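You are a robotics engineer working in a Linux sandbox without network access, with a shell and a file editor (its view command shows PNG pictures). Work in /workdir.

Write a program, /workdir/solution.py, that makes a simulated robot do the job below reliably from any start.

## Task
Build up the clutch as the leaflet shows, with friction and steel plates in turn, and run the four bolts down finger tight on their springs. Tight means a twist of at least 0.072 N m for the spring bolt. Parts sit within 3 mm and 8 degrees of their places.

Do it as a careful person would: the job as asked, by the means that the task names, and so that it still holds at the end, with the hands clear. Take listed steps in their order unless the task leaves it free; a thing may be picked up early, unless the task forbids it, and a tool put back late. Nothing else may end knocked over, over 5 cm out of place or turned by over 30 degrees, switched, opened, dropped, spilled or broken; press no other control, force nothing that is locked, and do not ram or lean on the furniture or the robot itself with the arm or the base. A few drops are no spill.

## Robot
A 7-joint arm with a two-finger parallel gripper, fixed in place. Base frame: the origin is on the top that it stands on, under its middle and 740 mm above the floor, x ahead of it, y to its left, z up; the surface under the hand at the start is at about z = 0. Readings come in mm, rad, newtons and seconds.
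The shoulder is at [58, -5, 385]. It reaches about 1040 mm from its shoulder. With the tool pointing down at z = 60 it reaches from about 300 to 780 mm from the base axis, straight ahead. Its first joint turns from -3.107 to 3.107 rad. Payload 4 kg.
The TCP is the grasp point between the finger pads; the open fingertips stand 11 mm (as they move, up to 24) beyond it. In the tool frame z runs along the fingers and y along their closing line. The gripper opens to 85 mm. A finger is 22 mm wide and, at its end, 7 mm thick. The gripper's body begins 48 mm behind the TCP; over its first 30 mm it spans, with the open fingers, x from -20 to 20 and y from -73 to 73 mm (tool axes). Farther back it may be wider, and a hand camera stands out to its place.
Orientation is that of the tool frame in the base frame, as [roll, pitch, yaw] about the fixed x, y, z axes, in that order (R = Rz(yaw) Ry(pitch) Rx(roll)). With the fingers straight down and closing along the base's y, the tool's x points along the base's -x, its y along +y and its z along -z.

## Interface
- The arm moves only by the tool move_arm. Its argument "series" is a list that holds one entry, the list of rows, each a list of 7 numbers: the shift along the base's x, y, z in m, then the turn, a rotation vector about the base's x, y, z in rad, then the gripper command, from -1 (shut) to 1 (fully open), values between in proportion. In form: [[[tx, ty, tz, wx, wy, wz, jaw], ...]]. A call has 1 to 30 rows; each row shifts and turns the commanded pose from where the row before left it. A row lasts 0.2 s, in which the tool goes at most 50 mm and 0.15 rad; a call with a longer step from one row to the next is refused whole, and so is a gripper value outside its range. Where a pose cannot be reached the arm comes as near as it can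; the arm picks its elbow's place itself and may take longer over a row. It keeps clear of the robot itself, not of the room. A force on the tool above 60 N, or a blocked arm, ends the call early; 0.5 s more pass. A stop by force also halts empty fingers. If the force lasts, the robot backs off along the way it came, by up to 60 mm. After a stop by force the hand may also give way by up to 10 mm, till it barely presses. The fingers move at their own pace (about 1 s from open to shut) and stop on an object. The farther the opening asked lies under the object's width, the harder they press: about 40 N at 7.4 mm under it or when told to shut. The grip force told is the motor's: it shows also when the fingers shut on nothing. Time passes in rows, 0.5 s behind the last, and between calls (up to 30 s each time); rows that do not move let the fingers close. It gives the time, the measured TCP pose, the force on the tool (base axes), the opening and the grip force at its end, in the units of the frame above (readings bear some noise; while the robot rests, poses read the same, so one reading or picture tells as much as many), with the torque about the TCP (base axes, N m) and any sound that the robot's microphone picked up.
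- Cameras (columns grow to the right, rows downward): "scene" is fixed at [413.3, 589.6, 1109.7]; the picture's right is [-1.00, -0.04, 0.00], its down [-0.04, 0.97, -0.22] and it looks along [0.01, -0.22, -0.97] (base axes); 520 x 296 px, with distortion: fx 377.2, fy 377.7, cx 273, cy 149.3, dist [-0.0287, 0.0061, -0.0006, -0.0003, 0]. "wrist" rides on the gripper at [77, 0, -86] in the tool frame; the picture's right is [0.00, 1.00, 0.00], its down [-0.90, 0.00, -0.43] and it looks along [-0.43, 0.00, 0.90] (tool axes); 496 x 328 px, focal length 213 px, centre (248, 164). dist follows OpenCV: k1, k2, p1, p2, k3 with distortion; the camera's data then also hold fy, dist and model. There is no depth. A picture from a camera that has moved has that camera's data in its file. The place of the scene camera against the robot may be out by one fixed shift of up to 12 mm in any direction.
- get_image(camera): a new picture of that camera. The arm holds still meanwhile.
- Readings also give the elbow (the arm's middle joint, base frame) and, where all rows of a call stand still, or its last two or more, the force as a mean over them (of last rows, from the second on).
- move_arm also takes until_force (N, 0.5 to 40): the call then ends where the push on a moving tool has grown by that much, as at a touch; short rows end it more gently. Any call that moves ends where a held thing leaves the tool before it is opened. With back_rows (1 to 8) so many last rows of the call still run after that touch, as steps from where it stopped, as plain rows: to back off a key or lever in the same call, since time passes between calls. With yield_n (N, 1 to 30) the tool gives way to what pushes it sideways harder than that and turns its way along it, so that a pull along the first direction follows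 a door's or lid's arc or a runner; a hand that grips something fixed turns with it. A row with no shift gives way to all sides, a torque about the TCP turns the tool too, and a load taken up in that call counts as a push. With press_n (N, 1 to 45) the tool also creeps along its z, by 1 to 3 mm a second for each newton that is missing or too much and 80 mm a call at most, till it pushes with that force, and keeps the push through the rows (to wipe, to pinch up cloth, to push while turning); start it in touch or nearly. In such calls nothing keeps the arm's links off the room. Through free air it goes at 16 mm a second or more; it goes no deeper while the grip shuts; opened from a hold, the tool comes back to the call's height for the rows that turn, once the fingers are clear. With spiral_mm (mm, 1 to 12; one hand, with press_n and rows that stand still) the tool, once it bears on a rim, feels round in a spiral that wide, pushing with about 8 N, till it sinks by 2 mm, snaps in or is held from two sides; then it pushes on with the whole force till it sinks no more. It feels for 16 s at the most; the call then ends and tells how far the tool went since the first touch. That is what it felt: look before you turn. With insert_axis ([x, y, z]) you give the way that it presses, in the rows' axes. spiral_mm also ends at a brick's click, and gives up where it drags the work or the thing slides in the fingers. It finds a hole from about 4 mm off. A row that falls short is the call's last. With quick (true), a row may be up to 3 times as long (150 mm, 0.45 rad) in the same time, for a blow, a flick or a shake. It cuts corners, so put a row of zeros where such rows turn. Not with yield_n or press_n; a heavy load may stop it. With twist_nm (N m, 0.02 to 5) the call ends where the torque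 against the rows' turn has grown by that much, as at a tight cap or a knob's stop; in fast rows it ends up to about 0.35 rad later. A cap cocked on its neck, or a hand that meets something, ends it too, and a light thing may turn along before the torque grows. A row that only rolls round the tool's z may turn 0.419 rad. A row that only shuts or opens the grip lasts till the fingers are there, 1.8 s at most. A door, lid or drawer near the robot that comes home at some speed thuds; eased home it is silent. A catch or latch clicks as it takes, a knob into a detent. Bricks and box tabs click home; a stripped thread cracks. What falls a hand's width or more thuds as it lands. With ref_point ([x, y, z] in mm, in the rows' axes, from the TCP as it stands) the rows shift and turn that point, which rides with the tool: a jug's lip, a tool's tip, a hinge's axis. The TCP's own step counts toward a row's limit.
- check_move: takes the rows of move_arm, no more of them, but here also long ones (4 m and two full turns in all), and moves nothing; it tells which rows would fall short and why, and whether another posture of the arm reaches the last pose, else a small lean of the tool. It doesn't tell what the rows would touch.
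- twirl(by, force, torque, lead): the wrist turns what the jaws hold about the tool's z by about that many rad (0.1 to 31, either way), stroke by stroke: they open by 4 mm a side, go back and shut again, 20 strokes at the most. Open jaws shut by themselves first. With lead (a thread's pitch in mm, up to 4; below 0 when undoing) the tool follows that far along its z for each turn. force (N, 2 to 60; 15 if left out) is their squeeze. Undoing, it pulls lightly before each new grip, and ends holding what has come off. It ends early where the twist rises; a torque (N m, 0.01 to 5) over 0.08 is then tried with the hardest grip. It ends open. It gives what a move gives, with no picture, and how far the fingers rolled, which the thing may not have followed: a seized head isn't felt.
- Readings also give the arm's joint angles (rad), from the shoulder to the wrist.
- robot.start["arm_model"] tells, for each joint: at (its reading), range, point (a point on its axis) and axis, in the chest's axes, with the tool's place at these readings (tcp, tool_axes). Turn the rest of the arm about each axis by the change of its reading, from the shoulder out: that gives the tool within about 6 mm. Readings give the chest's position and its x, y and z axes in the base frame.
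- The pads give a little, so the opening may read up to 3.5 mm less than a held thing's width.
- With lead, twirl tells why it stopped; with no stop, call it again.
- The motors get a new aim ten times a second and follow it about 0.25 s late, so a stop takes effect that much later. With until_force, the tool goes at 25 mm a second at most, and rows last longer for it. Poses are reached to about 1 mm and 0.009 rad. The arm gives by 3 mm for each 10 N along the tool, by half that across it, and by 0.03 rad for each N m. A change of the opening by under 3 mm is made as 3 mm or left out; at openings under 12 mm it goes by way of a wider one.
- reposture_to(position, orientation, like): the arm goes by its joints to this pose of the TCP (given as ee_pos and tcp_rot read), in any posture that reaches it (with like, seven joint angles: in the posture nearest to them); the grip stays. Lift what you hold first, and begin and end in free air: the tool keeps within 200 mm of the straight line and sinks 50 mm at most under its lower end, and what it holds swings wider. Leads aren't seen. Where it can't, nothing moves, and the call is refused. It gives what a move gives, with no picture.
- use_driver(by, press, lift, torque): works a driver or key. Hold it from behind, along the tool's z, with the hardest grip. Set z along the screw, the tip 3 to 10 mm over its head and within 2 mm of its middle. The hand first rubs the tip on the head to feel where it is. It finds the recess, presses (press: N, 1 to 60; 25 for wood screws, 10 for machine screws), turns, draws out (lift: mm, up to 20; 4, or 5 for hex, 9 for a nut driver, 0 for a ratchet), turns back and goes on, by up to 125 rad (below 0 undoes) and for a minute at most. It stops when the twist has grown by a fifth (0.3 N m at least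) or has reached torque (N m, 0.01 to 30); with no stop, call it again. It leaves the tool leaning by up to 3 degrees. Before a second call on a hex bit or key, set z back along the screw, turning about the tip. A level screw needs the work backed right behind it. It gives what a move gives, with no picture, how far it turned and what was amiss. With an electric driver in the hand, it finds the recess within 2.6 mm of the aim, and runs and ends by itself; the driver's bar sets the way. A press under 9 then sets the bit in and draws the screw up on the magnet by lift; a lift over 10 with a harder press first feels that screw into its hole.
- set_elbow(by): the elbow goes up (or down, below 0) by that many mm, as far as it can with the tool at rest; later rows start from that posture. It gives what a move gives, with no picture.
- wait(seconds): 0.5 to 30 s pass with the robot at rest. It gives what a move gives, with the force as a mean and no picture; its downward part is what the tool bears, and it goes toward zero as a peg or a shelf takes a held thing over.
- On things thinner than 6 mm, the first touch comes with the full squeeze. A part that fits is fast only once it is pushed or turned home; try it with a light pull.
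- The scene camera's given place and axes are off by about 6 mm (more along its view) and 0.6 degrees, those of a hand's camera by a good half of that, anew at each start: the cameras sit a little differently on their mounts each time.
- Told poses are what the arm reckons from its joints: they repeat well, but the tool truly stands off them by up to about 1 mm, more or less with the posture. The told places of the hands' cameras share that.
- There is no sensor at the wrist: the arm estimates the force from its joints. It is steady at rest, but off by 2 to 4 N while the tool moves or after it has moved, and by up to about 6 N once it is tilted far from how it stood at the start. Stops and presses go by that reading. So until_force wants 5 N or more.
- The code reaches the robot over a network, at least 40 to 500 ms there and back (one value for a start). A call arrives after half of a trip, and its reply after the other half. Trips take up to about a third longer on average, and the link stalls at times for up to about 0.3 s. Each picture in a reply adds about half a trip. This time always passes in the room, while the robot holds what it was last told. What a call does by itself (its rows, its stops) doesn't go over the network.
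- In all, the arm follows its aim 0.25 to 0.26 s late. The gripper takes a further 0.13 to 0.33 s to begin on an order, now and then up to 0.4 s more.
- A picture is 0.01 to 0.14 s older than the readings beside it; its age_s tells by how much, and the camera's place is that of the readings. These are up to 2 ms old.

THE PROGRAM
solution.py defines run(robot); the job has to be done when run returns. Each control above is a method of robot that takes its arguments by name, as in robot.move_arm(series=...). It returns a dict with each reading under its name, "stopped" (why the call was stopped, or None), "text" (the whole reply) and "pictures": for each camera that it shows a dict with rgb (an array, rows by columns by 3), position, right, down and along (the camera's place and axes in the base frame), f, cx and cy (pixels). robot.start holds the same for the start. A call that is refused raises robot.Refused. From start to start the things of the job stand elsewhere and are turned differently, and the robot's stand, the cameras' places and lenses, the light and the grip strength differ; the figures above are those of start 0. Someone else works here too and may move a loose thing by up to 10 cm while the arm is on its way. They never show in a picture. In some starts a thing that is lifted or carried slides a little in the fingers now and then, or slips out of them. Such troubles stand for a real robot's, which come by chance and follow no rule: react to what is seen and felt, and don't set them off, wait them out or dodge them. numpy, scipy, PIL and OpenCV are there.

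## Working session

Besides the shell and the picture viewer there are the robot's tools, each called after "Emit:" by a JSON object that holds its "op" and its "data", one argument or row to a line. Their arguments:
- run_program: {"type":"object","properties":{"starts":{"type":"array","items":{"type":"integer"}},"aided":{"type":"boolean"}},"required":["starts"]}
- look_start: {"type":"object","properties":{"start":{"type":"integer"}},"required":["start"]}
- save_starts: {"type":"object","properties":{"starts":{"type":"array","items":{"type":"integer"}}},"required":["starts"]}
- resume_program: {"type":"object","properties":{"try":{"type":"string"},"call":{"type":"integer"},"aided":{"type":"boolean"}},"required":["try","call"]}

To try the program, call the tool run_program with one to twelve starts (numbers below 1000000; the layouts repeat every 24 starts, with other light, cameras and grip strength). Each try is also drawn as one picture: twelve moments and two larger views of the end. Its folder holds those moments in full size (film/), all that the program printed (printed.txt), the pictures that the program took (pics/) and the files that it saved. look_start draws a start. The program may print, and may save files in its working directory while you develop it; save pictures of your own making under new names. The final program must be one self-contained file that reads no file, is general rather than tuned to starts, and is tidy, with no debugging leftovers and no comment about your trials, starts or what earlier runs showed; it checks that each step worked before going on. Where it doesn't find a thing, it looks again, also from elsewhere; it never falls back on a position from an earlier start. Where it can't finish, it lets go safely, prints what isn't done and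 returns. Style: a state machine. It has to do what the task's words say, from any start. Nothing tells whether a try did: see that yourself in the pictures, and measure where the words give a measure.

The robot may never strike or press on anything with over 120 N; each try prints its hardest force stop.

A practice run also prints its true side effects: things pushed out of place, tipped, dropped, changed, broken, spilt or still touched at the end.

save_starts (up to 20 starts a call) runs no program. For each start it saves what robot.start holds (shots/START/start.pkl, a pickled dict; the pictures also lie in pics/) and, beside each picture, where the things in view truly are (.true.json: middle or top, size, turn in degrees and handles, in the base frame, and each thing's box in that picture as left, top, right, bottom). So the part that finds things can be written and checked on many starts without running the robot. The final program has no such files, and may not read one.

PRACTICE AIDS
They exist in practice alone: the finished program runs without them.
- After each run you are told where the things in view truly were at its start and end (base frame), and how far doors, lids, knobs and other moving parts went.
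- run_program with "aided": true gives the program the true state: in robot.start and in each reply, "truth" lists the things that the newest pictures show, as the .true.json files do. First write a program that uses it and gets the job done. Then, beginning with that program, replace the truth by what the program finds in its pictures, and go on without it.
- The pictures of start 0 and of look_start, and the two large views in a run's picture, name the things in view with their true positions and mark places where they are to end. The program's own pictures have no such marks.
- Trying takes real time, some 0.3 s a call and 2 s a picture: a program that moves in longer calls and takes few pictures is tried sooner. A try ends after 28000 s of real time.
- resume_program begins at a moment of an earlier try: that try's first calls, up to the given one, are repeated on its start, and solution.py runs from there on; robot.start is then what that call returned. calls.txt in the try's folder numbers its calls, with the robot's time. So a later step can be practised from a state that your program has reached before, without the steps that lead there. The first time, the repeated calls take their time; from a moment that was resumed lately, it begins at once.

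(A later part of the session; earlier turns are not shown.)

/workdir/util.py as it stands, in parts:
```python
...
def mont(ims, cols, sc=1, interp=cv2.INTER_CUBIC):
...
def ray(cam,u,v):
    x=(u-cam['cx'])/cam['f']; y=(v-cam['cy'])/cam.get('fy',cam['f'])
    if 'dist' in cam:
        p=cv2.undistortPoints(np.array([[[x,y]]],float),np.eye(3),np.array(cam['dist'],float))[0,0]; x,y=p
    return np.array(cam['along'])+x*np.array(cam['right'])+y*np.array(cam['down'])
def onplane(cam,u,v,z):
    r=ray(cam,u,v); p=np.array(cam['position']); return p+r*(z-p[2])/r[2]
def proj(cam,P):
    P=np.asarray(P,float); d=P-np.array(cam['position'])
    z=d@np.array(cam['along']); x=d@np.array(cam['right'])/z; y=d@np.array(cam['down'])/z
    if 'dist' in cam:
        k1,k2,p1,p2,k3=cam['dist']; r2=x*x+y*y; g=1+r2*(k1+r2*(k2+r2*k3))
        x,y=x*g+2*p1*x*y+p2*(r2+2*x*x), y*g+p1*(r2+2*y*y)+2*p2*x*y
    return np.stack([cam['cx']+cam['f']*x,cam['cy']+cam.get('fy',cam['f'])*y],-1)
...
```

View /workdir/v/a.png

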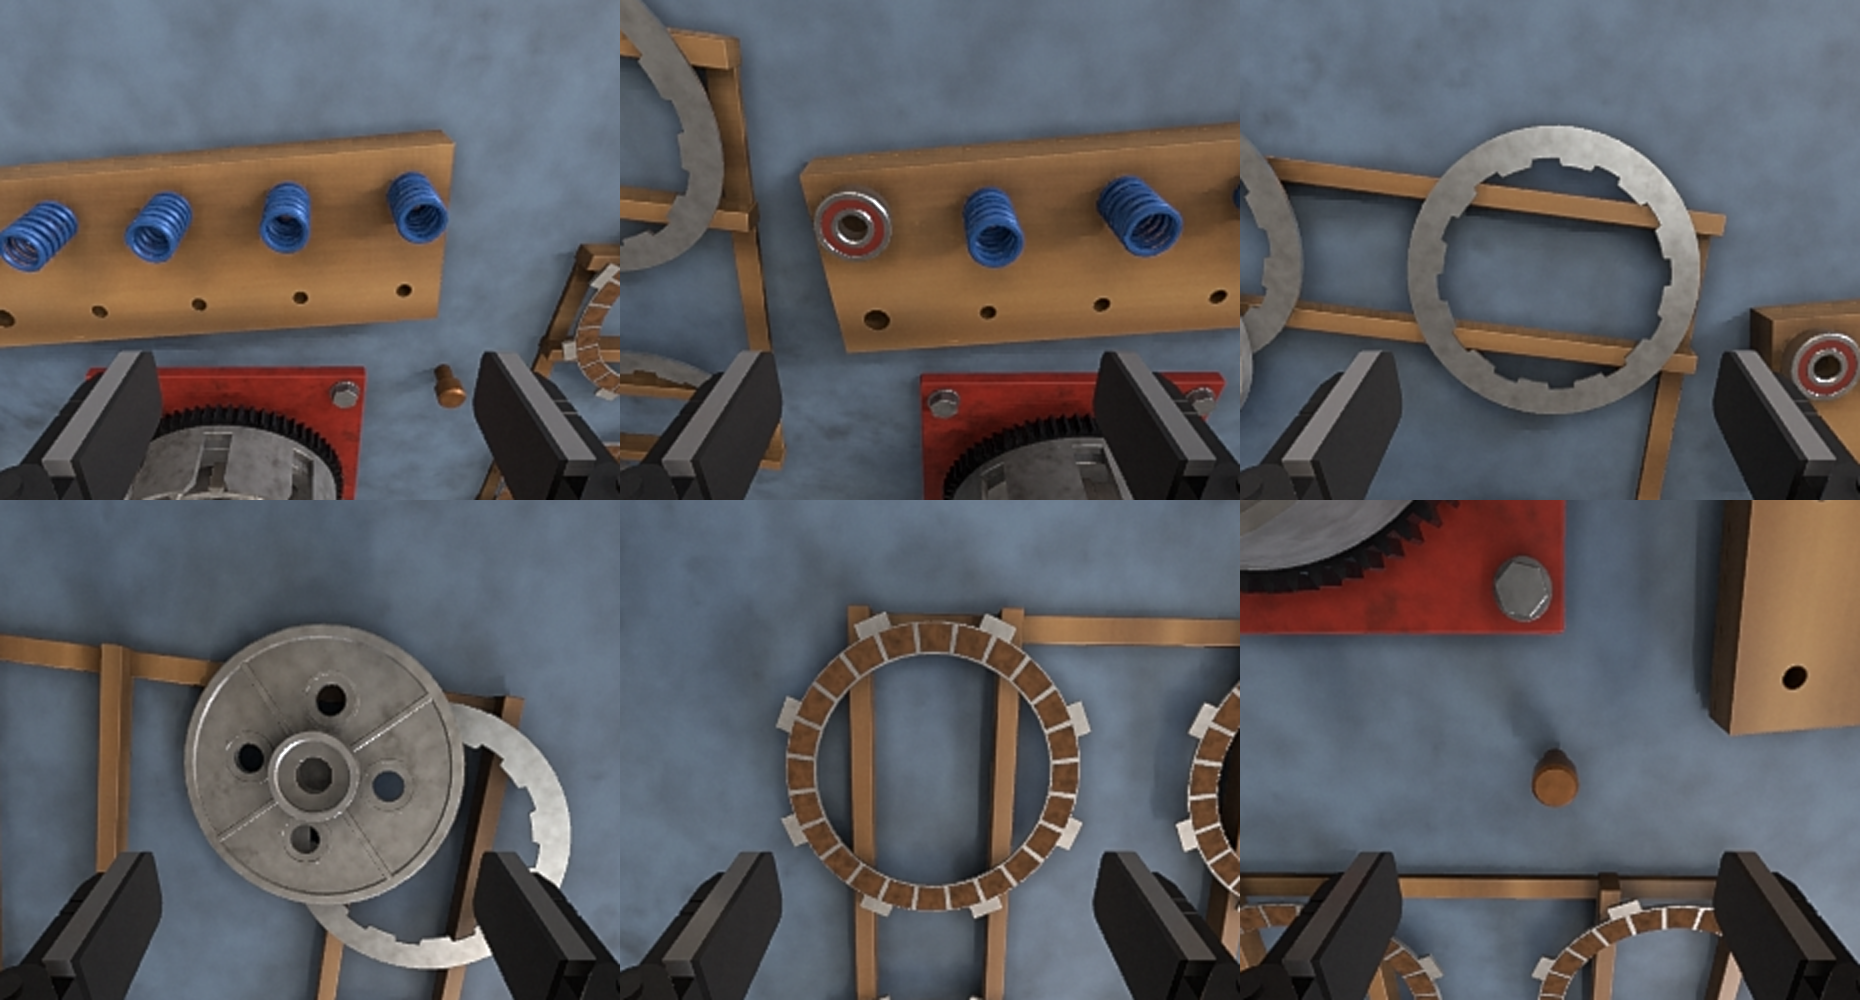

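View /workdir/v/b.png

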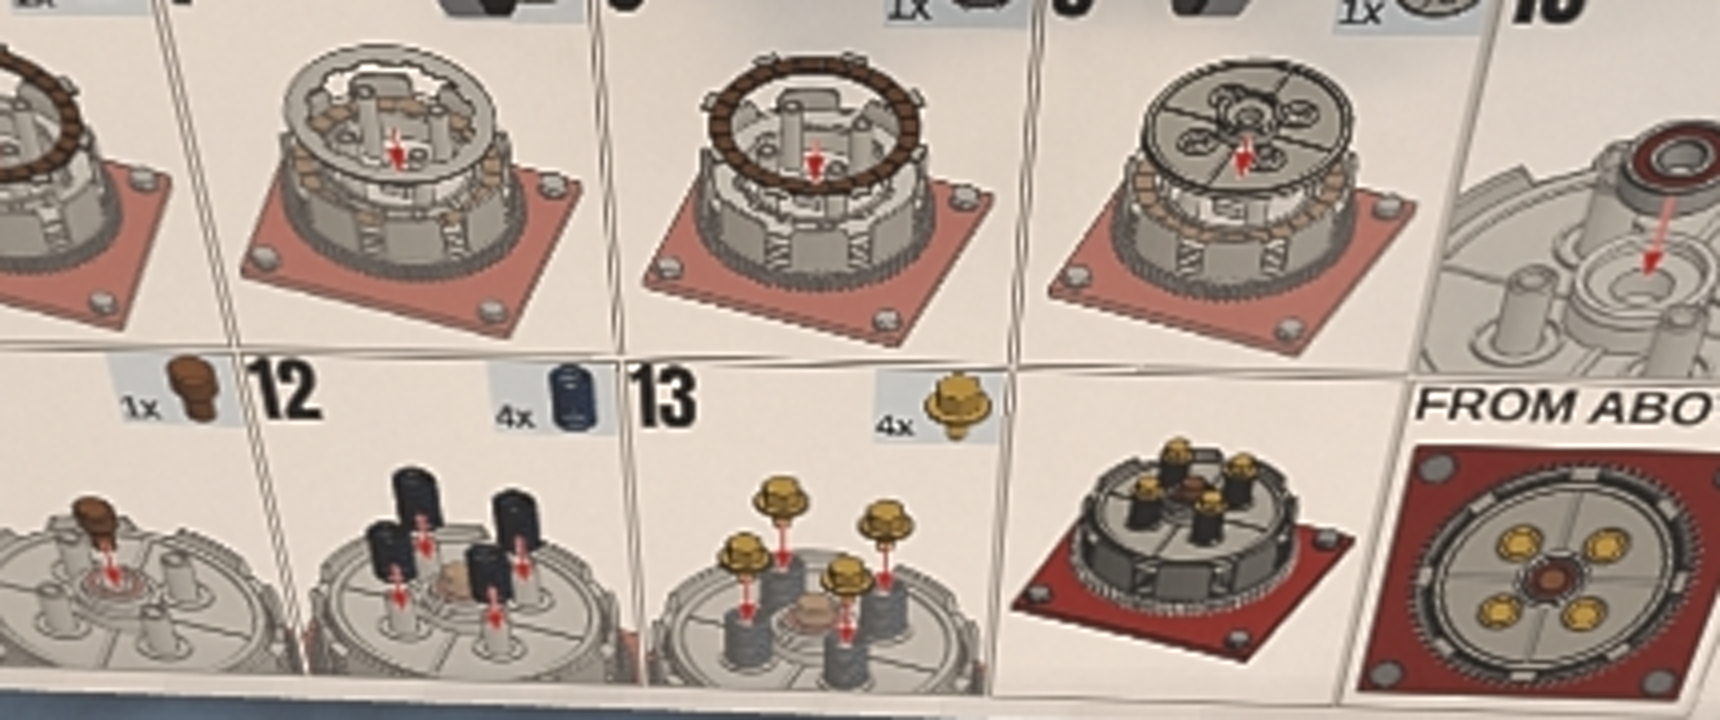

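```bash
cd /workdir; cat > solution.py <<'E'
import numpy as np, cv2, pickle, time
from scipy.spatial.transform import Rotation as Rot
def Rof(r): return Rot.from_euler('xyz',r['tcp_rot']).as_matrix()
def down(yaw): return Rot.from_euler('xyz',[np.pi,0,np.pi+yaw]).as_matrix()
def run(robot):
    st={'r':robot.start}; log=[]; seen=set()
    def go(p,R,jaw=1,**kw):
        p=np.array(p,float); d=p-st['r']['ee_pos']; w=Rot.from_matrix(R@Rof(st['r']).T).as_rotvec()
        n=int(max(1,np.ceil(np.linalg.norm(d)/40),np.ceil(np.linalg.norm(w)/.14)))
        rows=[[*(d/n/1000),*(w/n),jaw]]*n
        while rows:
            r=robot.move_arm(series=[rows[:30]],**kw); rows=rows[30:]
        st['r']=r
        print('go',np.round(p,1),'err',np.round(r['ee_pos']-p,1),np.round(Rot.from_matrix(R@Rof(r).T).as_rotvec(),3),r['time'],r['stopped'],r['grip_width'],r['contact_force'],r['joint angles'])
        return r
    def snap():
        r=robot.get_image(camera='wrist'); log.append((st['r'],r))
        for t in r.get('truth',[]):
            k=str((t['name'],t.get('centre')))
            if k not in seen: seen.add(k); print(t)
    def look(c,dist,yaw,tilt=0,jaw=1):
        R=Rot.from_rotvec([0,0,yaw]).as_matrix()@Rot.from_rotvec([0,0.447-tilt,0]).as_matrix()@down(0)
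        al=R@np.array([-0.432,0,0.902]); cam=np.array(c)-al*dist
        go(cam-R@np.array([77,0,-86]),R,jaw); snap()
    def still(jaw,n=1):
        r=robot.move_arm(series=[[[0,0,0,0,0,0,jaw]]*n]); st['r']=r; print('still',r['ee_pos'],r['tcp_rot'],r['time'],r['grip_width'],r['grasp_force'],r['contact_force']); return r
    c=[386,219,60]
    go([450,219,250],down(0))
    for k in range(4): still(1)
    look(c,170,0,0.2); print(log[-1][1].keys(),log[-1][1]['text'])
    look(c,150,0,0.447)
    look(c,150,-.8,0.447)
    look(c,150,-1.57,0.447)
    look(c,170,-1.57,0.1)
    look(c,150,-2.4,0.447)
    look(c,150,-3.0,0.447)
    look(c,160,-3.0,0.8)
    look(c,160,-2.4,1.0)
    look(c,250,-2.4,0.447)
    look([150,100,100],350,-2.4,0.8)
    look([150,100,100],400,-2.0,0.8)
    go([400,500,200],down(-1.5))
    go([400,520,60],down(0))
    for jaw in [1,0.5,0,-0.4,-0.7,-1]:
        still(jaw); snap()
        go([400,520,30],down(0),jaw)
        r=go([400,520,5],down(0),jaw,until_force=6); print(r['text'])
        still(jaw,3)
        go([400,520,60],down(0),jaw)
    print(robot.check_move(series=[[[0.5,0,0,0,0,0,1],[0,0,0.1,0,0,0,1]]]))
    pickle.dump(log,open('log.pkl','wb'))
E
```

```text
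(no output)
```

Emit:
{"op": "run_program", "data": {
  "starts": [0],
  "aided": true
}}

```text
start 0: the program ran to its end; ended at 63 s after 68 calls; force stops 0; side effects: none; picture: runs/005_start0/film.png
truly, at the start (base frame, mm): friction plate middle [780.0, 346.0, 14.0], turned -158.0 degrees; steel plate middle [193.0, 429.0, 13.0], turned -176.0 degrees; friction plate middle [624.0, 348.0, 14.0], turned -158.0 degrees; steel plate middle [46.0, 447.0, 18.0], turned -155.0 degrees; friction plate middle [778.0, 190.0, 14.0], turned -158.0 degrees; steel plate middle [173.0, 274.0, 13.0], turned -132.0 degrees; friction plate middle [622.0, 192.0, 14.0], turned -158.0 degrees; clutch pressure plate middle [18.0, 405.0, 21.0], turned 125.0 degrees; release bearing middle [292.0, 399.0, 24.0], turned -175.0 degrees; lifter pin middle [512.0, 299.0, 12.0], turned -117.0 degrees; clutch spring middle [475.0, 414.0, 34.0], turned -175.0 degrees; clutch spring middle [429.0, 410.0, 34.0], turned -175.0 degrees; clutch spring middle [383.0, 406.0, 34.0], turned -175.0 degrees; clutch spring middle [338.0, 402.0, 34.0], turned -175.0 degrees; spring bolt middle [581.0, 543.0, 10.0], turned -14.0 degrees; spring bolt middle [402.0, 103.0, 10.0], turned -148.0 degrees
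truly, at the end (base frame, mm): friction plate middle [780.0, 346.0, 14.0], turned -158.0 degrees; steel plate middle [193.0, 429.0, 13.0], turned -176.0 degrees; friction plate middle [624.0, 348.0, 14.0], turned -158.0 degrees; steel plate middle [46.0, 447.0, 18.0], turned -155.0 degrees; friction plate middle [778.0, 190.0, 14.0], turned -158.0 degrees; steel plate middle [173.0, 274.0, 13.0], turned -132.0 degrees; friction plate middle [622.0, 192.0, 14.0], turned -158.0 degrees; clutch pressure plate middle [18.0, 405.0, 21.0], turned 125.0 degrees; release bearing middle [292.0, 399.0, 24.0], turned -175.0 degrees; lifter pin middle [512.0, 299.0, 12.0], turned -117.0 degrees; clutch spring middle [475.0, 414.0, 34.0], turned -175.0 degrees; clutch spring middle [429.0, 410.0, 34.0], turned -175.0 degrees; clutch spring middle [383.0, 406.0, 34.0], turned -175.0 degrees; clutch spring middle [338.0, 402.0, 34.0], turned -175.0 degrees; spring bolt middle [581.0, 543.0, 10.0], turned -14.0 degrees; spring bolt middle [402.0, 103.0, 10.0], turned -148.0 degrees
ar posture reaches the last pose from here)', 'would fall short': 'row 1, 2 (row 1: joint 4 at its end (1 is at the shoulder); short by 318.0 mm and 0.0 rad; no clear posture reaches the last pose from here)', 'truth': [{'name': 'friction plate', 'centre': [780.0, 346.0, 14.0], 'size': [124.0, 124.0, 3.0], 'yaw': -158.0, 'tilt': 0, 'foot_top_z': [12.0, 15.0]}, {'name': 'steel plate', 'centre': [193.0, 429.0, 13.0], 'size': [111.0, 111.0, 2.0], 'yaw': -176.0, 'tilt': 0, 'foot_top_z': [12.0, 14.0]}, {'name': 'friction plate', 'centre': [624.0, 348.0, 14.0], 'size': [124.0, 124.0, 3.0], 'yaw': -158.0, 'tilt': 0, 'foot_top_z': [12.0, 15.0]}, {'name': 'steel plate', 'centre': [46.0, 447.0, 18.0], 'size': [111.0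, 111.0, 2.0], 'yaw': -155.0, 'tilt': 9, 'foot_top_z': [5.0, 31.0]}, {'name': 'friction plate', 'centre': [778.0, 190.0, 14.0], 'size': [124.0, 124.0, 3.0], 'yaw': -158.0, 'tilt': 0, 'foot_top_z': [12.0, 15.0]}, {'name': 'steel plate', 'centre': [173.0, 274.0, 13.0], 'size': [111.0, 111.0, 2.0], 'yaw': -132.0, 'tilt': 0, 'foot_top_z': [12.0, 14.0]}, {'name': 'friction plate', 'centre': [622.0, 192.0, 14.0], 'size': [124.0, 124.0, 3.0], 'yaw': -158.0, 'tilt': 0, 'foot_top_z': [12.0, 15.0]}, {'name': 'clutch pressure plate', 'centre': [18.0, 405.0, 21.0], 'size': [110.0, 110.0, 18.0], 'yaw': 125.0, 'tilt': 9, 'foot_top_z': [-1.0, 42.0]}, {'name': 'release bearing', 'centre': [292.0, 399.0, 24.0], 'size': [26.0, 26.0, 8.0], 'yaw': -175.0, 'tilt': 0, 'foot_top_z': [20.0, 28.0]}, {'name': 'lifter pin', 'centre': [512.0, 299.0, 12.0], 'size': [15.0, 15.0, 23.0], 'yaw': -117.0, 'tilt': 0, 'foot_top_z': [0.0, 23.0]}, {'name': 'clutch spring', 'centre': [475.0, 414.0, 34.0], 'size': [17.0, 17.0, 27.0], 'yaw': -175.0, 'tilt': 0, 'foot_top_z': [20.0, 47.0]}, {'name': 'clutch spring', 'centre': [429.0, 410.0, 34.0], 'size': [17.0, 17.0, 27.0], 'yaw': -175.0, 'tilt': 0, 'foot_top_z': [20.0, 47.0]}, {'name': 'clutch spring', 'centre': [383.0, 406.0, 34.0], 'size': [17.0, 17.0, 27.0], 'yaw': -175.0, 'tilt': 0, 'foot_top_z': [20.0, 47.0]}, {'name': 'clutch spring', 'centre': [338.0, 402.0, 34.0], 'size': [17.0, 17.0, 27.0], 'yaw': -175.0, 'tilt': 0, 'foot_top_z': [20.0, 47.0]}, {'name': 'spring bolt', 'centre': [581.0, 543.0, 10.0], 'size': [19.0, 19.0, 23.0], 'yaw': -14.0, 'tilt': 112, 'foot_top_z': [-6.0, 26.0]}, {'name': 'spring bolt', 'centre': [402.0, 103.0, 10.0], 'size': [19.0, 19.0, 23.0], 'yaw': -148.0, 'tilt': 112, 'foot_top_z': [-6.0, 26.0]}], 'pictures': {}}
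```

```bash
cd /workdir; d=$(ls -d runs/* | tail -1); ls $d; grep -v -E "^(chest|elbow|joint|moment|tcp_rot|grasp_f|grip_w)" $d/printed.txt | cut -c1-260
```

```text
calls.txt
film
film.png
log.pkl
pics
printed.txt
solution.py
go [450. 219. 250.] err [ 0.   0.  -0.4] [ 0.002  0.002 -0.   ] 1.6 None 85.1 [1.0, 0.2, 0.9] [0.03, 0.623, -0.744, 1.724, 0.496, 0.99, 2.18]
still [450.4, 218.6, 249.9] [3.141, 0.002, 3.142] 2.4 85.1 0.1 [1.1, 0.0, 0.8]
still [450.4, 218.6, 250.0] [3.141, 0.002, 3.142] 3.1 85.1 0.1 [1.0, 0.0, 0.9]
still [450.4, 218.6, 250.0] [3.141, 0.002, 3.142] 3.9 85.1 0.1 [1.0, 0.0, 0.9]
still [450.4, 218.6, 249.9] [3.141, 0.002, 3.142] 4.7 85.1 0.0 [1.0, 0.0, 0.9]
go [405.9 219.  124.4] err [-0.2  0.9 -0.8] [ 0.005 -0.004  0.   ] 6.1 None 85.1 [-0.6, -0.1, 1.2] [0.061, 0.923, -0.686, 1.731, 0.508, 0.918, 2.187]
{'name': 'friction plate', 'centre': [780.0, 346.0, 14.0], 'size': [124.0, 124.0, 3.0], 'yaw': -158.0, 'tilt': 0, 'foot_top_z': [12.0, 15.0]}
{'name': 'steel plate', 'centre': [193.0, 429.0, 13.0], 'size': [111.0, 111.0, 2.0], 'yaw': -176.0, 'tilt': 0, 'foot_top_z': [12.0, 14.0]}
{'name': 'friction plate', 'centre': [624.0, 348.0, 14.0], 'size': [124.0, 124.0, 3.0], 'yaw': -158.0, 'tilt': 0, 'foot_top_z': [12.0, 15.0]}
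{'name': 'steel plate', 'centre': [46.0, 447.0, 18.0], 'size': [111.0, 111.0, 2.0], 'yaw': -155.0, 'tilt': 9, 'foot_top_z': [5.0, 31.0]}
{'name': 'friction plate', 'centre': [778.0, 190.0, 14.0], 'size': [124.0, 124.0, 3.0], 'yaw': -158.0, 'tilt': 0, 'foot_top_z': [12.0, 15.0]}
{'name': 'steel plate', 'centre': [173.0, 274.0, 13.0], 'size': [111.0, 111.0, 2.0], 'yaw': -132.0, 'tilt': 0, 'foot_top_z': [12.0, 14.0]}
{'name': 'friction plate', 'centre': [622.0, 192.0, 14.0], 'size': [124.0, 124.0, 3.0], 'yaw': -158.0, 'tilt': 0, 'foot_top_z': [12.0, 15.0]}
{'name': 'clutch pressure plate', 'centre': [18.0, 405.0, 21.0], 'size': [110.0, 110.0, 18.0], 'yaw': 125.0, 'tilt': 9, 'foot_top_z': [-1.0, 42.0]}
{'name': 'release bearing', 'centre': [292.0, 399.0, 24.0], 'size': [26.0, 26.0, 8.0], 'yaw': -175.0, 'tilt': 0, 'foot_top_z': [20.0, 28.0]}
{'name': 'lifter pin', 'centre': [512.0, 299.0, 12.0], 'size': [15.0, 15.0, 23.0], 'yaw': -117.0, 'tilt': 0, 'foot_top_z': [0.0, 23.0]}
{'name': 'clutch spring', 'centre': [475.0, 414.0, 34.0], 'size': [17.0, 17.0, 27.0], 'yaw': -175.0, 'tilt': 0, 'foot_top_z': [20.0, 47.0]}
{'name': 'clutch spring', 'centre': [429.0, 410.0, 34.0], 'size': [17.0, 17.0, 27.0], 'yaw': -175.0, 'tilt': 0, 'foot_top_z': [20.0, 47.0]}
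{'name': 'clutch spring', 'centre': [383.0, 406.0, 34.0], 'size': [17.0, 17.0, 27.0], 'yaw': -175.0, 'tilt': 0, 'foot_top_z': [20.0, 47.0]}
{'name': 'clutch spring', 'centre': [338.0, 402.0, 34.0], 'size': [17.0, 17.0, 27.0], 'yaw': -175.0, 'tilt': 0, 'foot_top_z': [20.0, 47.0]}
{'name': 'spring bolt', 'centre': [581.0, 543.0, 10.0], 'size': [19.0, 19.0, 23.0], 'yaw': -14.0, 'tilt': 112, 'foot_top_z': [-6.0, 26.0]}
{'name': 'spring bolt', 'centre': [402.0, 103.0, 10.0], 'size': [19.0, 19.0, 23.0], 'yaw': -148.0, 'tilt': 112, 'foot_top_z': [-6.0, 26.0]}
dict_keys(['stopped', 'text', 'taken', 'truth', 'pictures']) taken
go [398.2 219.  109.3] err [-0.1 -0.6  0.3] [-0.002  0.003  0.002] 7.2 None 85.1 [1.3, -1.1, 1.1] [0.225, 0.78, -0.503, 2.002, 0.724, 0.539, 1.895]
go [394.5 210.2 109.3] err [-0.5  0.1  0.8] [ 0.001  0.002 -0.006] 9.2 None 85.1 [0.2, 1.2, 1.6] [0.34, 0.726, -0.311, 2.03, 0.483, 0.456, 1.33]
go [386.  206.8 109.3] err [ 0.9 -0.3  0.3] [-0.    -0.002  0.003] 11.1 None 85.1 [0.7, 1.2, 0.8] [0.48, 0.695, -0.11, 2.059, 0.18, 0.396, 0.836]
go [386.  192.8 122.1] err [-0.5  0.  -0. ] [-0.     0.008 -0.003] 12.4 None 85.1 [-0.9, 0.8, 0.8] [-0.127, 0.745, -0.539, 2.218, 0.155, 0.152, 1.155]
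go [377.  210.8 109.3] err [0.6 0.1 0.8] [-0.006  0.001  0.012] 14.5 None 85.1 [-0.9, 0.2, 1.5] [0.661, 0.679, 0.115, 2.089, -0.211, 0.379, 0.354]
go [373.9 217.3 109.3] err [-0.2 -0.2 -0.6] [-0.001  0.002 -0.001] 16.2 None 85.1 [0.1, -0.8, 1.6] [0.805, 0.695, 0.283, 2.091, -0.463, 0.414, -0.014]
go [398.6 220.8 117.4] err [ 0.6 -0.  -0.2] [-0.    -0.003 -0.008] 17.6 None 85.1 [-0.8, -0.6, 1.0] [0.602, 0.86, 0.187, 1.653, -0.293, 1.004, -0.101]
go [403.6 235.2 113.8] err [-0.1  0.1  0.5] [-0.001 -0.004  0.003] 19.3 None 85.1 [0.2, -1.1, 1.1] [0.698, 1.025, 0.115, 1.349, -0.033, 1.323, 0.148]
go [408.9 239.9 199.5] err [-0.6  0.3 -0.3] [0.003 0.005 0.004] 20.8 None 85.1 [0.6, 1.5, 0.3] [0.661, 0.539, 0.082, 1.888, -0.058, 0.716, 0.19]
go [259.9 200.7 289.9] err [-0.3 -0.5 -0.1] [-0.002  0.004  0.001] 22.5 None 85.1 [1.9, -1.0, 1.1] [0.813, 0.351, 0.054, 1.906, -0.026, 1.236, -0.005]
go [226.9 268.1 324.7] err [ 0.4  0.5 -0.6] [ 0.003 -0.001 -0.007] 23.9 None 85.1 [-0.4, -2.2, -0.6] [1.014, 0.377, -0.042, 1.735, 0.049, 1.384, 0.075]
go [400. 500. 200.] err [0.1 0.1 0. ] [ 0.005 -0.005  0.003] 26.3 None 85.1 [0.9, -1.3, -0.3] [0.894, 0.897, -0.166, 1.145, 0.141, 1.119, 0.578]
go [400. 520.  60.] err [ 0.2 -0.6  0.5] [-0.002 -0.007 -0.002] 29.1 None 85.1 [0.1, -0.5, 0.7] [0.785, 1.173, -0.456, 1.127, 0.513, 0.949, 1.854]
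still [400.2, 519.4, 60.5] [3.138, -0.007, 3.14] 29.9 85.1 0.1 [0.1, -0.4, 0.7]
go [400. 520.  30.] err [-0.2  0.4 -0.5] [ 0.007  0.002 -0.006] 31.0 None 85.1 [-0.2, 1.1, 1.1] [0.801, 1.225, -0.436, 1.112, 0.531, 0.915, 1.843]
go [400. 520.   5.] err [-0.1  0.1  5.9] [-0.001  0.002  0.002] 32.7 stopped in row 1: the force on the tool changed by as much as was asked; the commanded pose now lies on the row's line, as far along as the tool got 85.1 [0.6, -0.4, 2.8] [0.803, 1.253, -0.42
time: 32.7
ee_pos: [399.9, 520.1, 10.9]
contact_force: [0.6, -0.4, 2.8]
stopped in row 1: the force on the tool changed by as much as was asked; the commanded pose now lies on the row's line, as far along as the tool got
still [399.9, 520.2, 10.9] [3.141, 0.002, 3.14] 33.9 85.1 0.8 [0.7, -0.3, 2.3]
go [400. 520.  60.] err [-0.5 -1.6 -0.3] [-0.001  0.002  0.002] 34.9 None 85.1 [0.3, 0.7, -0.8] [0.789, 1.169, -0.452, 1.138, 0.522, 0.941, 1.838]
still [400.1, 519.3, 60.0] [3.14, 0.002, 3.14] 36.2 64.4 0.1 [-0.5, -0.2, -1.3]
go [400. 520.  30.] err [0.7 0.6 0.5] [-0.002  0.004  0.002] 37.3 None 64.4 [-0.4, 0.2, 0.3] [0.798, 1.222, -0.438, 1.121, 0.534, 0.904, 1.833]
go [400. 520.   5.] err [ 0.3  0.2 12.8] [ 0.    -0.007 -0.008] 38.8 stopped in row 1: the force on the tool changed by as much as was asked; the commanded pose now lies on the row's line, as far along as the tool got 64.4 [-0.1, -0.7, 2.6] [0.794, 1.248, -0.4
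time: 38.8
ee_pos: [400.3, 520.2, 17.8]
contact_force: [-0.1, -0.7, 2.6]
stopped in row 1: the force on the tool changed by as much as was asked; the commanded pose now lies on the row's line, as far along as the tool got
still [400.3, 520.2, 17.8] [3.142, -0.007, -3.134] 40.0 64.4 0.1 [0.3, -0.7, 2.4]
go [400. 520.  60.] err [-0.6 -0.4 -0.5] [-0.001  0.     0.002] 41.0 None 64.4 [1.2, -0.7, 0.3] [0.791, 1.173, -0.454, 1.131, 0.524, 0.946, 1.836]
still [399.6, 520.0, 59.6] [3.141, 0.002, 3.14] 42.1 42.3 0.0 [1.2, -0.6, 1.5]
go [400. 520.  30.] err [-0.6  0.1 -0.1] [-0.001  0.     0.002] 43.2 None 42.3 [-0.2, -0.6, 2.6] [0.798, 1.222, -0.442, 1.122, 0.538, 0.906, 1.831]
go [400. 520.   5.] err [ 0.3 -0.1 17.1] [-0.001  0.002  0.002] 44.6 stopped in row 1: the force on the tool changed by as much as was asked; the commanded pose now lies on the row's line, as far along as the tool got 42.3 [0.5, -0.2, 3.1] [0.798, 1.236, -0.43
time: 44.6
ee_pos: [400.3, 519.9, 22.1]
contact_force: [0.5, -0.2, 3.1]
stopped in row 1: the force on the tool changed by as much as was asked; the commanded pose now lies on the row's line, as far along as the tool got
still [400.3, 519.9, 22.1] [3.141, 0.002, 3.14] 45.8 42.3 0.0 [0.7, -0.2, 2.7]
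go [400. 520.  60.] err [-1.  -0.8 -1. ] [ 0.004 -0.002  0.002] 46.6 None 42.3 [0.5, -1.0, 2.0] [0.789, 1.176, -0.457, 1.129, 0.525, 0.951, 1.838]
still [399.3, 519.8, 59.6] [-3.14, 0.0, 3.14] 47.8 25.2 0.0 [-0.1, -1.7, 1.8]
go [400. 520.  30.] err [ 0.7  0.2 -0.4] [ 0.002 -0.002  0.002] 48.8 None 25.2 [1.0, -0.6, 0.3] [0.796, 1.227, -0.445, 1.114, 0.538, 0.913, 1.834]
go [400. 520.   5.] err [ 0.4  0.5 18.9] [ 0.002 -0.     0.002] 50.2 stopped in row 1: the force on the tool changed by as much as was asked; the commanded pose now lies on the row's line, as far along as the tool got 25.2 [0.2, -1.4, 1.7] [0.796, 1.236, -0.44
time: 50.2
ee_pos: [400.4, 520.5, 23.9]
contact_force: [0.2, -1.4, 1.7]
stopped in row 1: the force on the tool changed by as much as was asked; the commanded pose now lies on the row's line, as far along as the tool got
still [400.6, 520.5, 23.9] [-3.14, 0.0, 3.14] 51.4 25.2 0.0 [0.5, -1.1, 1.2]
go [400. 520.  60.] err [-0.3 -0.8 -0.5] [ 0.002 -0.     0.002] 52.3 None 25.2 [0.2, 0.9, 0.5] [0.787, 1.175, -0.459, 1.131, 0.529, 0.949, 1.836]
still [399.6, 519.2, 59.6] [-3.14, 0.0, 3.14] 53.5 12.3 0.1 [0.1, 1.0, 0.3]
go [400. 520.  30.] err [0.6 1.  1.7] [-0.004  0.004 -0.007] 54.4 None 12.3 [0.8, 1.0, 1.1] [0.792, 1.22, -0.449, 1.124, 0.545, 0.904, 1.834]
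go [400. 520.   5.] err [ 0.  -0.1 19.2] [-0.002  0.002 -0.007] 55.7 stopped in row 1: the force on the tool changed by as much as was asked; the commanded pose now lies on the row's line, as far along as the tool got 12.3 [1.3, 0.9, 1.3] [0.794, 1.234, -0.445
time: 55.7
ee_pos: [400.0, 519.9, 24.2]
contact_force: [1.3, 0.9, 1.3]
stopped in row 1: the force on the tool changed by as much as was asked; the commanded pose now lies on the row's line, as far along as the tool got
still [400.1, 520.0, 24.3] [3.14, 0.002, -3.135] 56.9 12.3 0.2 [1.6, 1.0, 0.8]
go [400. 520.  60.] err [-0.4  0.5  0. ] [ 0.002 -0.003  0.004] 57.8 None 12.3 [0.1, 0.5, 0.5] [0.787, 1.178, -0.464, 1.122, 0.529, 0.956, 1.838]
still [399.8, 519.6, 60.3] [-3.14, -0.003, 3.138] 59.0 0.0 29.1 [0.1, 0.8, 0.6]
go [400. 520.  30.] err [ 0.4  0.5 -1. ] [ 0.    -0.     0.002] 60.0 None 0.0 [-1.6, -0.2, 1.3] [0.792, 1.227, -0.449, 1.117, 0.545, 0.909, 1.829]
go [400. 520.   5.] err [-0.6 -0.3 19. ] [ 0.    -0.     0.002] 61.3 stopped in row 1: the force on the tool changed by as much as was asked; the commanded pose now lies on the row's line, as far along as the tool got 0.0 [-1.0, 0.1, 2.7] [0.794, 1.234, -0.447
time: 61.3
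ee_pos: [399.4, 519.7, 24.0]
contact_force: [-1.0, 0.1, 2.7]
stopped in row 1: the force on the tool changed by as much as was asked; the commanded pose now lies on the row's line, as far along as the tool got
still [399.5, 519.8, 24.0] [3.142, 0.0, 3.14] 62.5 0.0 29.3 [-0.7, 0.4, 2.2]
go [400. 520.  60.] err [-0.5  0.3 -0.6] [ 0.    -0.     0.002] 63.3 None 0.0 [0.0, 0.0, 0.5] [0.785, 1.176, -0.464, 1.127, 0.532, 0.949, 1.833]
{'stopped': None, 'text': 'would fall short: row 1, 2 (row 1: joint 4 at its end (1 is at the shoulder); short by 318.0 mm and 0.0 rad; no clear posture reaches the last pose from here)', 'would fall short': 'row 1, 2 (row 1: joint 4 at its end (1 is at the sh
```

```bash
cd /workdir
python3 -c "
from util import *
L=pickle.load(open('runs/005_start0/log.pkl','rb'))
ims=[b['pictures']['wrist']['rgb'][...,::-1].copy() for a,b in L]
cv2.imwrite('v/a.png',mont([ims[i] for i in (7,8,10,11,12,14,15,16,17)],3,1.3))
"
```

```text
(no output)
```

View /workdir/v/a.png

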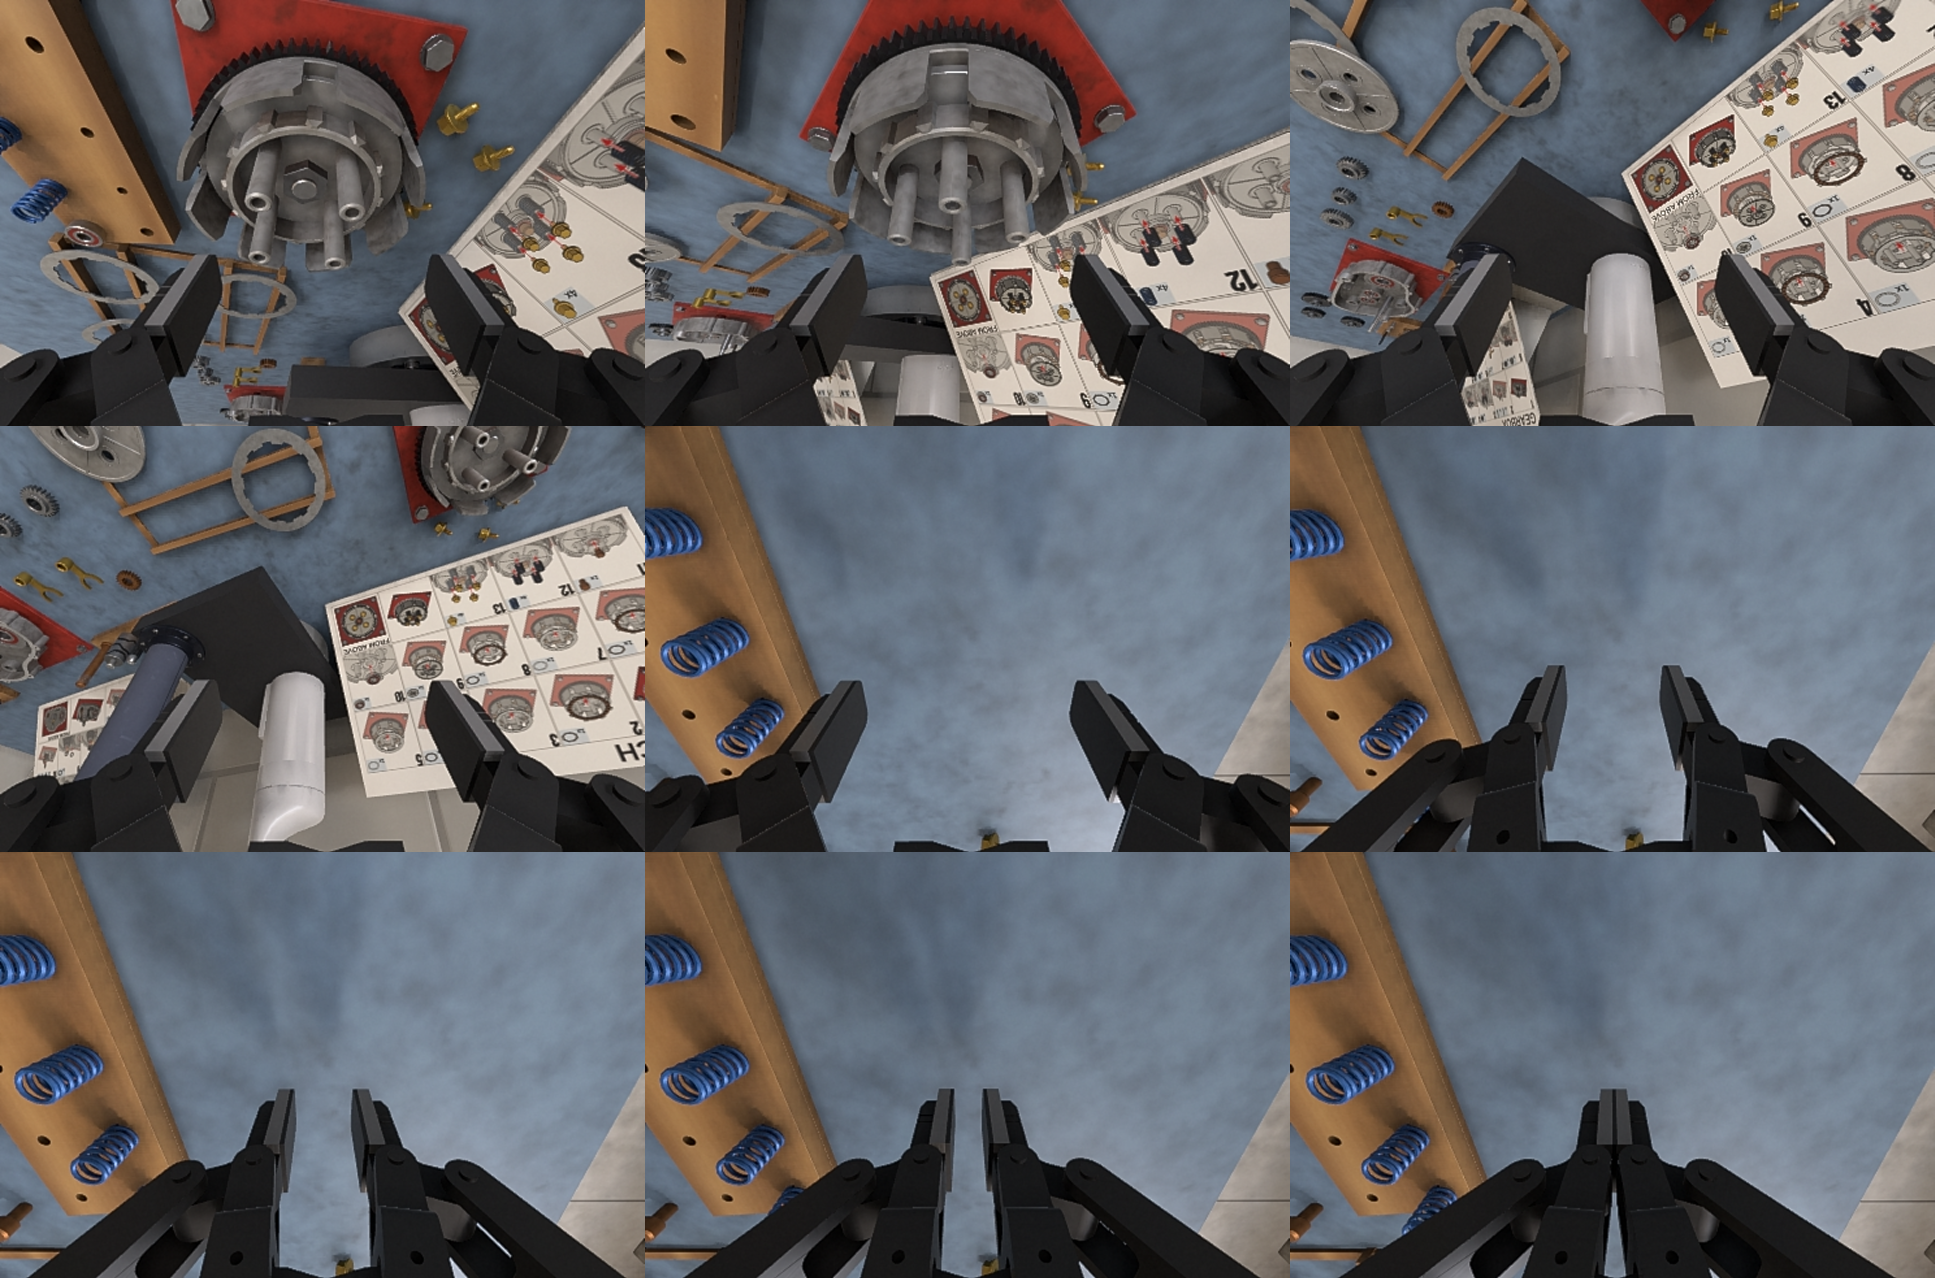

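```bash
cd /workdir; cat > geo.py <<'E'
from util import *
import glob
from scipy.spatial.transform import Rotation as Rot
from scipy.optimize import least_squares
from scipy.ndimage import map_coordinates, gaussian_filter
def loadrun(d,kind='wrist'):
    out=[]
    for f in sorted(glob.glob(d+f'/pics/*_{kind}.png')):
        c=json.load(open(f[:-4]+'.json')); c={k:(np.array(v) if isinstance(v,list) else v) for k,v in c.items()}
        c['rgb']=cv2.imread(f)[...,::-1].copy(); c['file']=f; out.append(c)
    return out
def corr(c,h):
    M=np.stack([c['right'],c['down'],c['along']],1)
    U,_,Vt=np.linalg.svd(M); M=U@Vt
    M2=M@Rot.from_rotvec(h[3:6]).as_matrix()
    d=dict(c); d.update(position=c['position']+M@h[:3],right=M2[:,0],down=M2[:,1],along=M2[:,2])
    if len(h)>6: d['f']=c['f']*(1+h[6])
    return d
def circ(c,r,z,a0=0,a1=2*np.pi,n=24):
    a=a0+(a1-a0)*(np.arange(n)+.5)/n
    return np.stack([c[0]+r*np.cos(a),c[1]+r*np.sin(a),np.full(n,z)],1),np.stack([-np.sin(a),np.cos(a),0*a],1)
def seg(a,b,n=6):
    a=np.array(a,float);b=np.array(b,float);t=(np.arange(n)+.5)/n
    return a+t[:,None]*(b-a),np.tile((b-a)/np.linalg.norm(b-a),(n,1))
def cat(L): return np.concatenate([l[0] for l in L]),np.concatenate([l[1] for l in L])
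def search(c,P,T,rng):
    if 'sm' not in c: c['sm']=gaussian_filter(c['rgb'].astype(float),(.5,.5,0))
    uv=proj(c,P); t=proj(c,P+T*.1)-uv; t/=np.linalg.norm(t,axis=1)[:,None]+1e-9; n=np.stack([-t[:,1],t[:,0]],1)
    s=np.arange(-rng-.5,rng+.51,.25); q=uv[:,None]+s[None,:,None]*n[:,None]
    pr=np.stack([map_coordinates(c['sm'][...,k],[q[...,1],q[...,0]],order=1,mode='nearest') for k in range(3)],-1)
    g=np.linalg.norm(pr[:,4:]-pr[:,:-4],axis=-1); s=s[2:-2]
    g2=g*np.exp(-.5*(s/rng)**2); i=g2.argmax(1)
    ok=(i>0)&(i<len(s)-1)&(g[np.arange(len(i)),i]>12)&(uv[:,0]>3)&(uv[:,0]<492)&(uv[:,1]>3)&(uv[:,1]<324)
    w=np.maximum(g-.6*g[np.arange(len(i)),i][:,None],0)*(abs(s[None]-s[i][:,None])<=1)
    off=(w*s).sum(1)/(w.sum(1)+1e-9)
    return uv+off[:,None]*n,n,ok
def fit(cams,model,p,free,h,freeh=False,rngs=(4,3,2,1.5,1.5),pix=0.5):
    p=dict(p); h=np.array(h,float)
    for rng in rngs:
        P,T=model(p); obs=[]
        for c in cams:
            d=corr(c,h); obs.append(search(d,P,T,rng)); c['sm']=d['sm']
        def un(x):
            q=dict(p); q.update(zip(free,x)); return q,(x[len(free):] if freeh else h)
        def res(x):
            q,hh=un(x); P,_=model(q)
            return np.concatenate([(((proj(corr(c,hh),P)-o[0])*o[1]).sum(1))[o[2]] for c,o in zip(cams,obs)])
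        x0=np.r_[[p[k] for k in free],h if freeh else []]
        r=least_squares(res,x0,loss='cauchy',f_scale=pix,x_scale='jac',max_nfev=15); p,h=un(r.x)
    print('med res',np.median(abs(r.fun)).round(3),len(r.fun),{k:round(float(p[k]),3) for k in free},np.round(h,4))
    return p,h
def draw(c,P,sc=3,box=None):
    im=cv2.resize(c['rgb'][...,::-1],None,fx=sc,fy=sc,interpolation=cv2.INTER_CUBIC)
    uv=(proj(c,P)+.5)*sc-.5
    for u,v in uv:
        if abs(u)<1e4 and abs(v)<1e4: cv2.circle(im,(int(round(u)),int(round(v))),1,(0,255,0),-1)
    if box is None:
        m=((uv.max(0)+uv.min(0))/2).astype(int); r=int((uv.max(0)-uv.min(0)).max()/2)+15
    else: m=((uv.max(0)+uv.min(0))/2).astype(int); r=box
    return im[max(0,m[1]-r):m[1]+r,max(0,m[0]-r):m[0]+r]
E
cat > t1.py <<'E'
from geo import *
A=loadrun('runs/004_start0'); B=loadrun('runs/005_start0')
# hand-picked post holes in 3 views
def px(u,v,ox,oy): return ((u-ox+.5)/3-.5+100,(v-oy+.5)/3-.5)
obs={2:[px(*p,0,0) for p in [(425,411),(595,409),(425,581),(595,580)]],3:[px(*p,900,0) for p in [(1325,481),(1526,480),(1324,641),(1506,641)]]}
for k in range(4):
    M=np.zeros((3,3));b=np.zeros(3)
    for i in obs:
        r=ray(A[i],*obs[i][k]); r/=np.linalg.norm(r); Q=np.eye(3)-np.outer(r,r); M+=Q;b+=Q@A[i]['position']
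    print(np.linalg.solve(M,b))
for p in [(283,275),(688,275),(283,713)]: print(onplane(A[2],*px(*p,0,0),8))
E
python3 t1.py
```

```text
[365.65660795 210.74192944  86.87245692]
[365.32357934 251.27351452  87.49318075]
[406.77713253 210.16309374  85.58956892]
[406.53970084 251.66232408  86.0487887 ]
[305.33731637 156.0903328    8.        ]
[305.69259954 303.88008195   8.        ]
[464.91733647 155.92574772   8.        ]
```

```bash
cd /workdir; cat > t1.py <<'E'
from geo import *
A=loadrun('runs/004_start0'); B=loadrun('runs/005_start0')
cams=[A[i] for i in (2,3,4,5)]+[B[i] for i in (1,2,3,4,5,6,7,8,9)]
def place(p,PT):
    R=Rot.from_rotvec([0,0,p['yaw']]).as_matrix(); return PT[0]@R.T+[p['x'],p['y'],0],PT[1]@R.T
def posts(p): return place(p,cat([circ((sx*p['a'],sy*p['a']),p['rh'],p['zp'],n=12) for sx in(-1,1) for sy in (-1,1)]))
# initial hand-eye from dark blobs
p=dict(x=386,y=231,yaw=0,a=20.5,rh=2.8,zp=86.5)
import itertools
def blobs(c,h):
    g=gaussian_filter(c['rgb'].mean(2),1.2)-gaussian_filter(c['rgb'].mean(2),3.5); out=[]
    for sx in(-1,1):
        for sy in(-1,1):
            u,v=proj(corr(c,h),[p['x']+sx*p['a'],p['y']+sy*p['a'],p['zp']]); u=int(u);v=int(v)
            w=g[v-9:v+10,u-9:u+10]; j=np.unravel_index(w.argmin(),w.shape); out.append((u-9+j[1],v-9+j[0]))
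    return np.array(out,float)
h=np.zeros(6); use=cams[:3]+cams[4:7]
for it in range(3):
    O=[blobs(c,h) for c in use]
    def res(x):
        P=np.array([[x[0]+sx*p['a'],x[1]+sy*p['a'],x[2]] for sx in(-1,1) for sy in (-1,1)])
        return np.r_[np.concatenate([(proj(corr(c,x[3:]),P)-o).ravel() for c,o in zip(use,O)]),x[3:6]/4,x[6:]/.006]
    r=least_squares(res,np.r_[p['x'],p['y'],p['zp'],h],loss='soft_l1'); p['x'],p['y'],p['zp']=r.x[:3]; h=r.x[3:]; print(r.x.round(3),np.median(abs(r.fun)))
    use=cams
p,h=fit(cams,posts,p,['x','y','yaw','a','rh','zp'],h,True,rngs=(2,2,1.5,1.5))
p.update(bx=80,by=74,zb=8)
def base(p):
    c=[(-1,-1),(1,-1),(1,1),(-1,1)]; c=[(a*p['bx'],b*p['by'],p['zb']) for a,b in c]
    return place(p,cat([seg(c[i],c[(i+1)%4],14) for i in range(4)]))
m=lambda p:cat([posts(p),base(p)])
pickle.dump((p,h),open('g1.pkl','wb'))
cv2.imwrite('v/a.png',mont([draw(corr(cams[i],h),m(p)[0],2,box=260) for i in (0,1,3,6,9,12)],3))
E
python3 t1.py
```

```text
[ 3.90660e+02  2.30997e+02  8.69790e+01 -7.78000e-01  4.94600e+00
  1.79600e+00  3.00000e-03  1.00000e-03  2.00000e-03] 0.6610455976710767
[ 3.90941e+02  2.31394e+02  8.85340e+01 -7.18000e-01  5.62600e+00
  9.75000e-01  6.00000e-03  3.00000e-03 -0.00000e+00] 0.7481815185418412
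[ 3.90941e+02  2.31394e+02  8.85340e+01 -7.17000e-01  5.62700e+00
  9.75000e-01  6.00000e-03  3.00000e-03 -0.00000e+00] 0.7480576266142407
med res 0.241 622 {'x': 389.935, 'y': 230.365, 'yaw': 0.005, 'a': 19.875, 'rh': 3.08, 'zp': 85.929} [-1.0556e+00  2.4261e+00  7.0148e+00 -7.9000e-03  5.5000e-03 -4.8000e-03]
```

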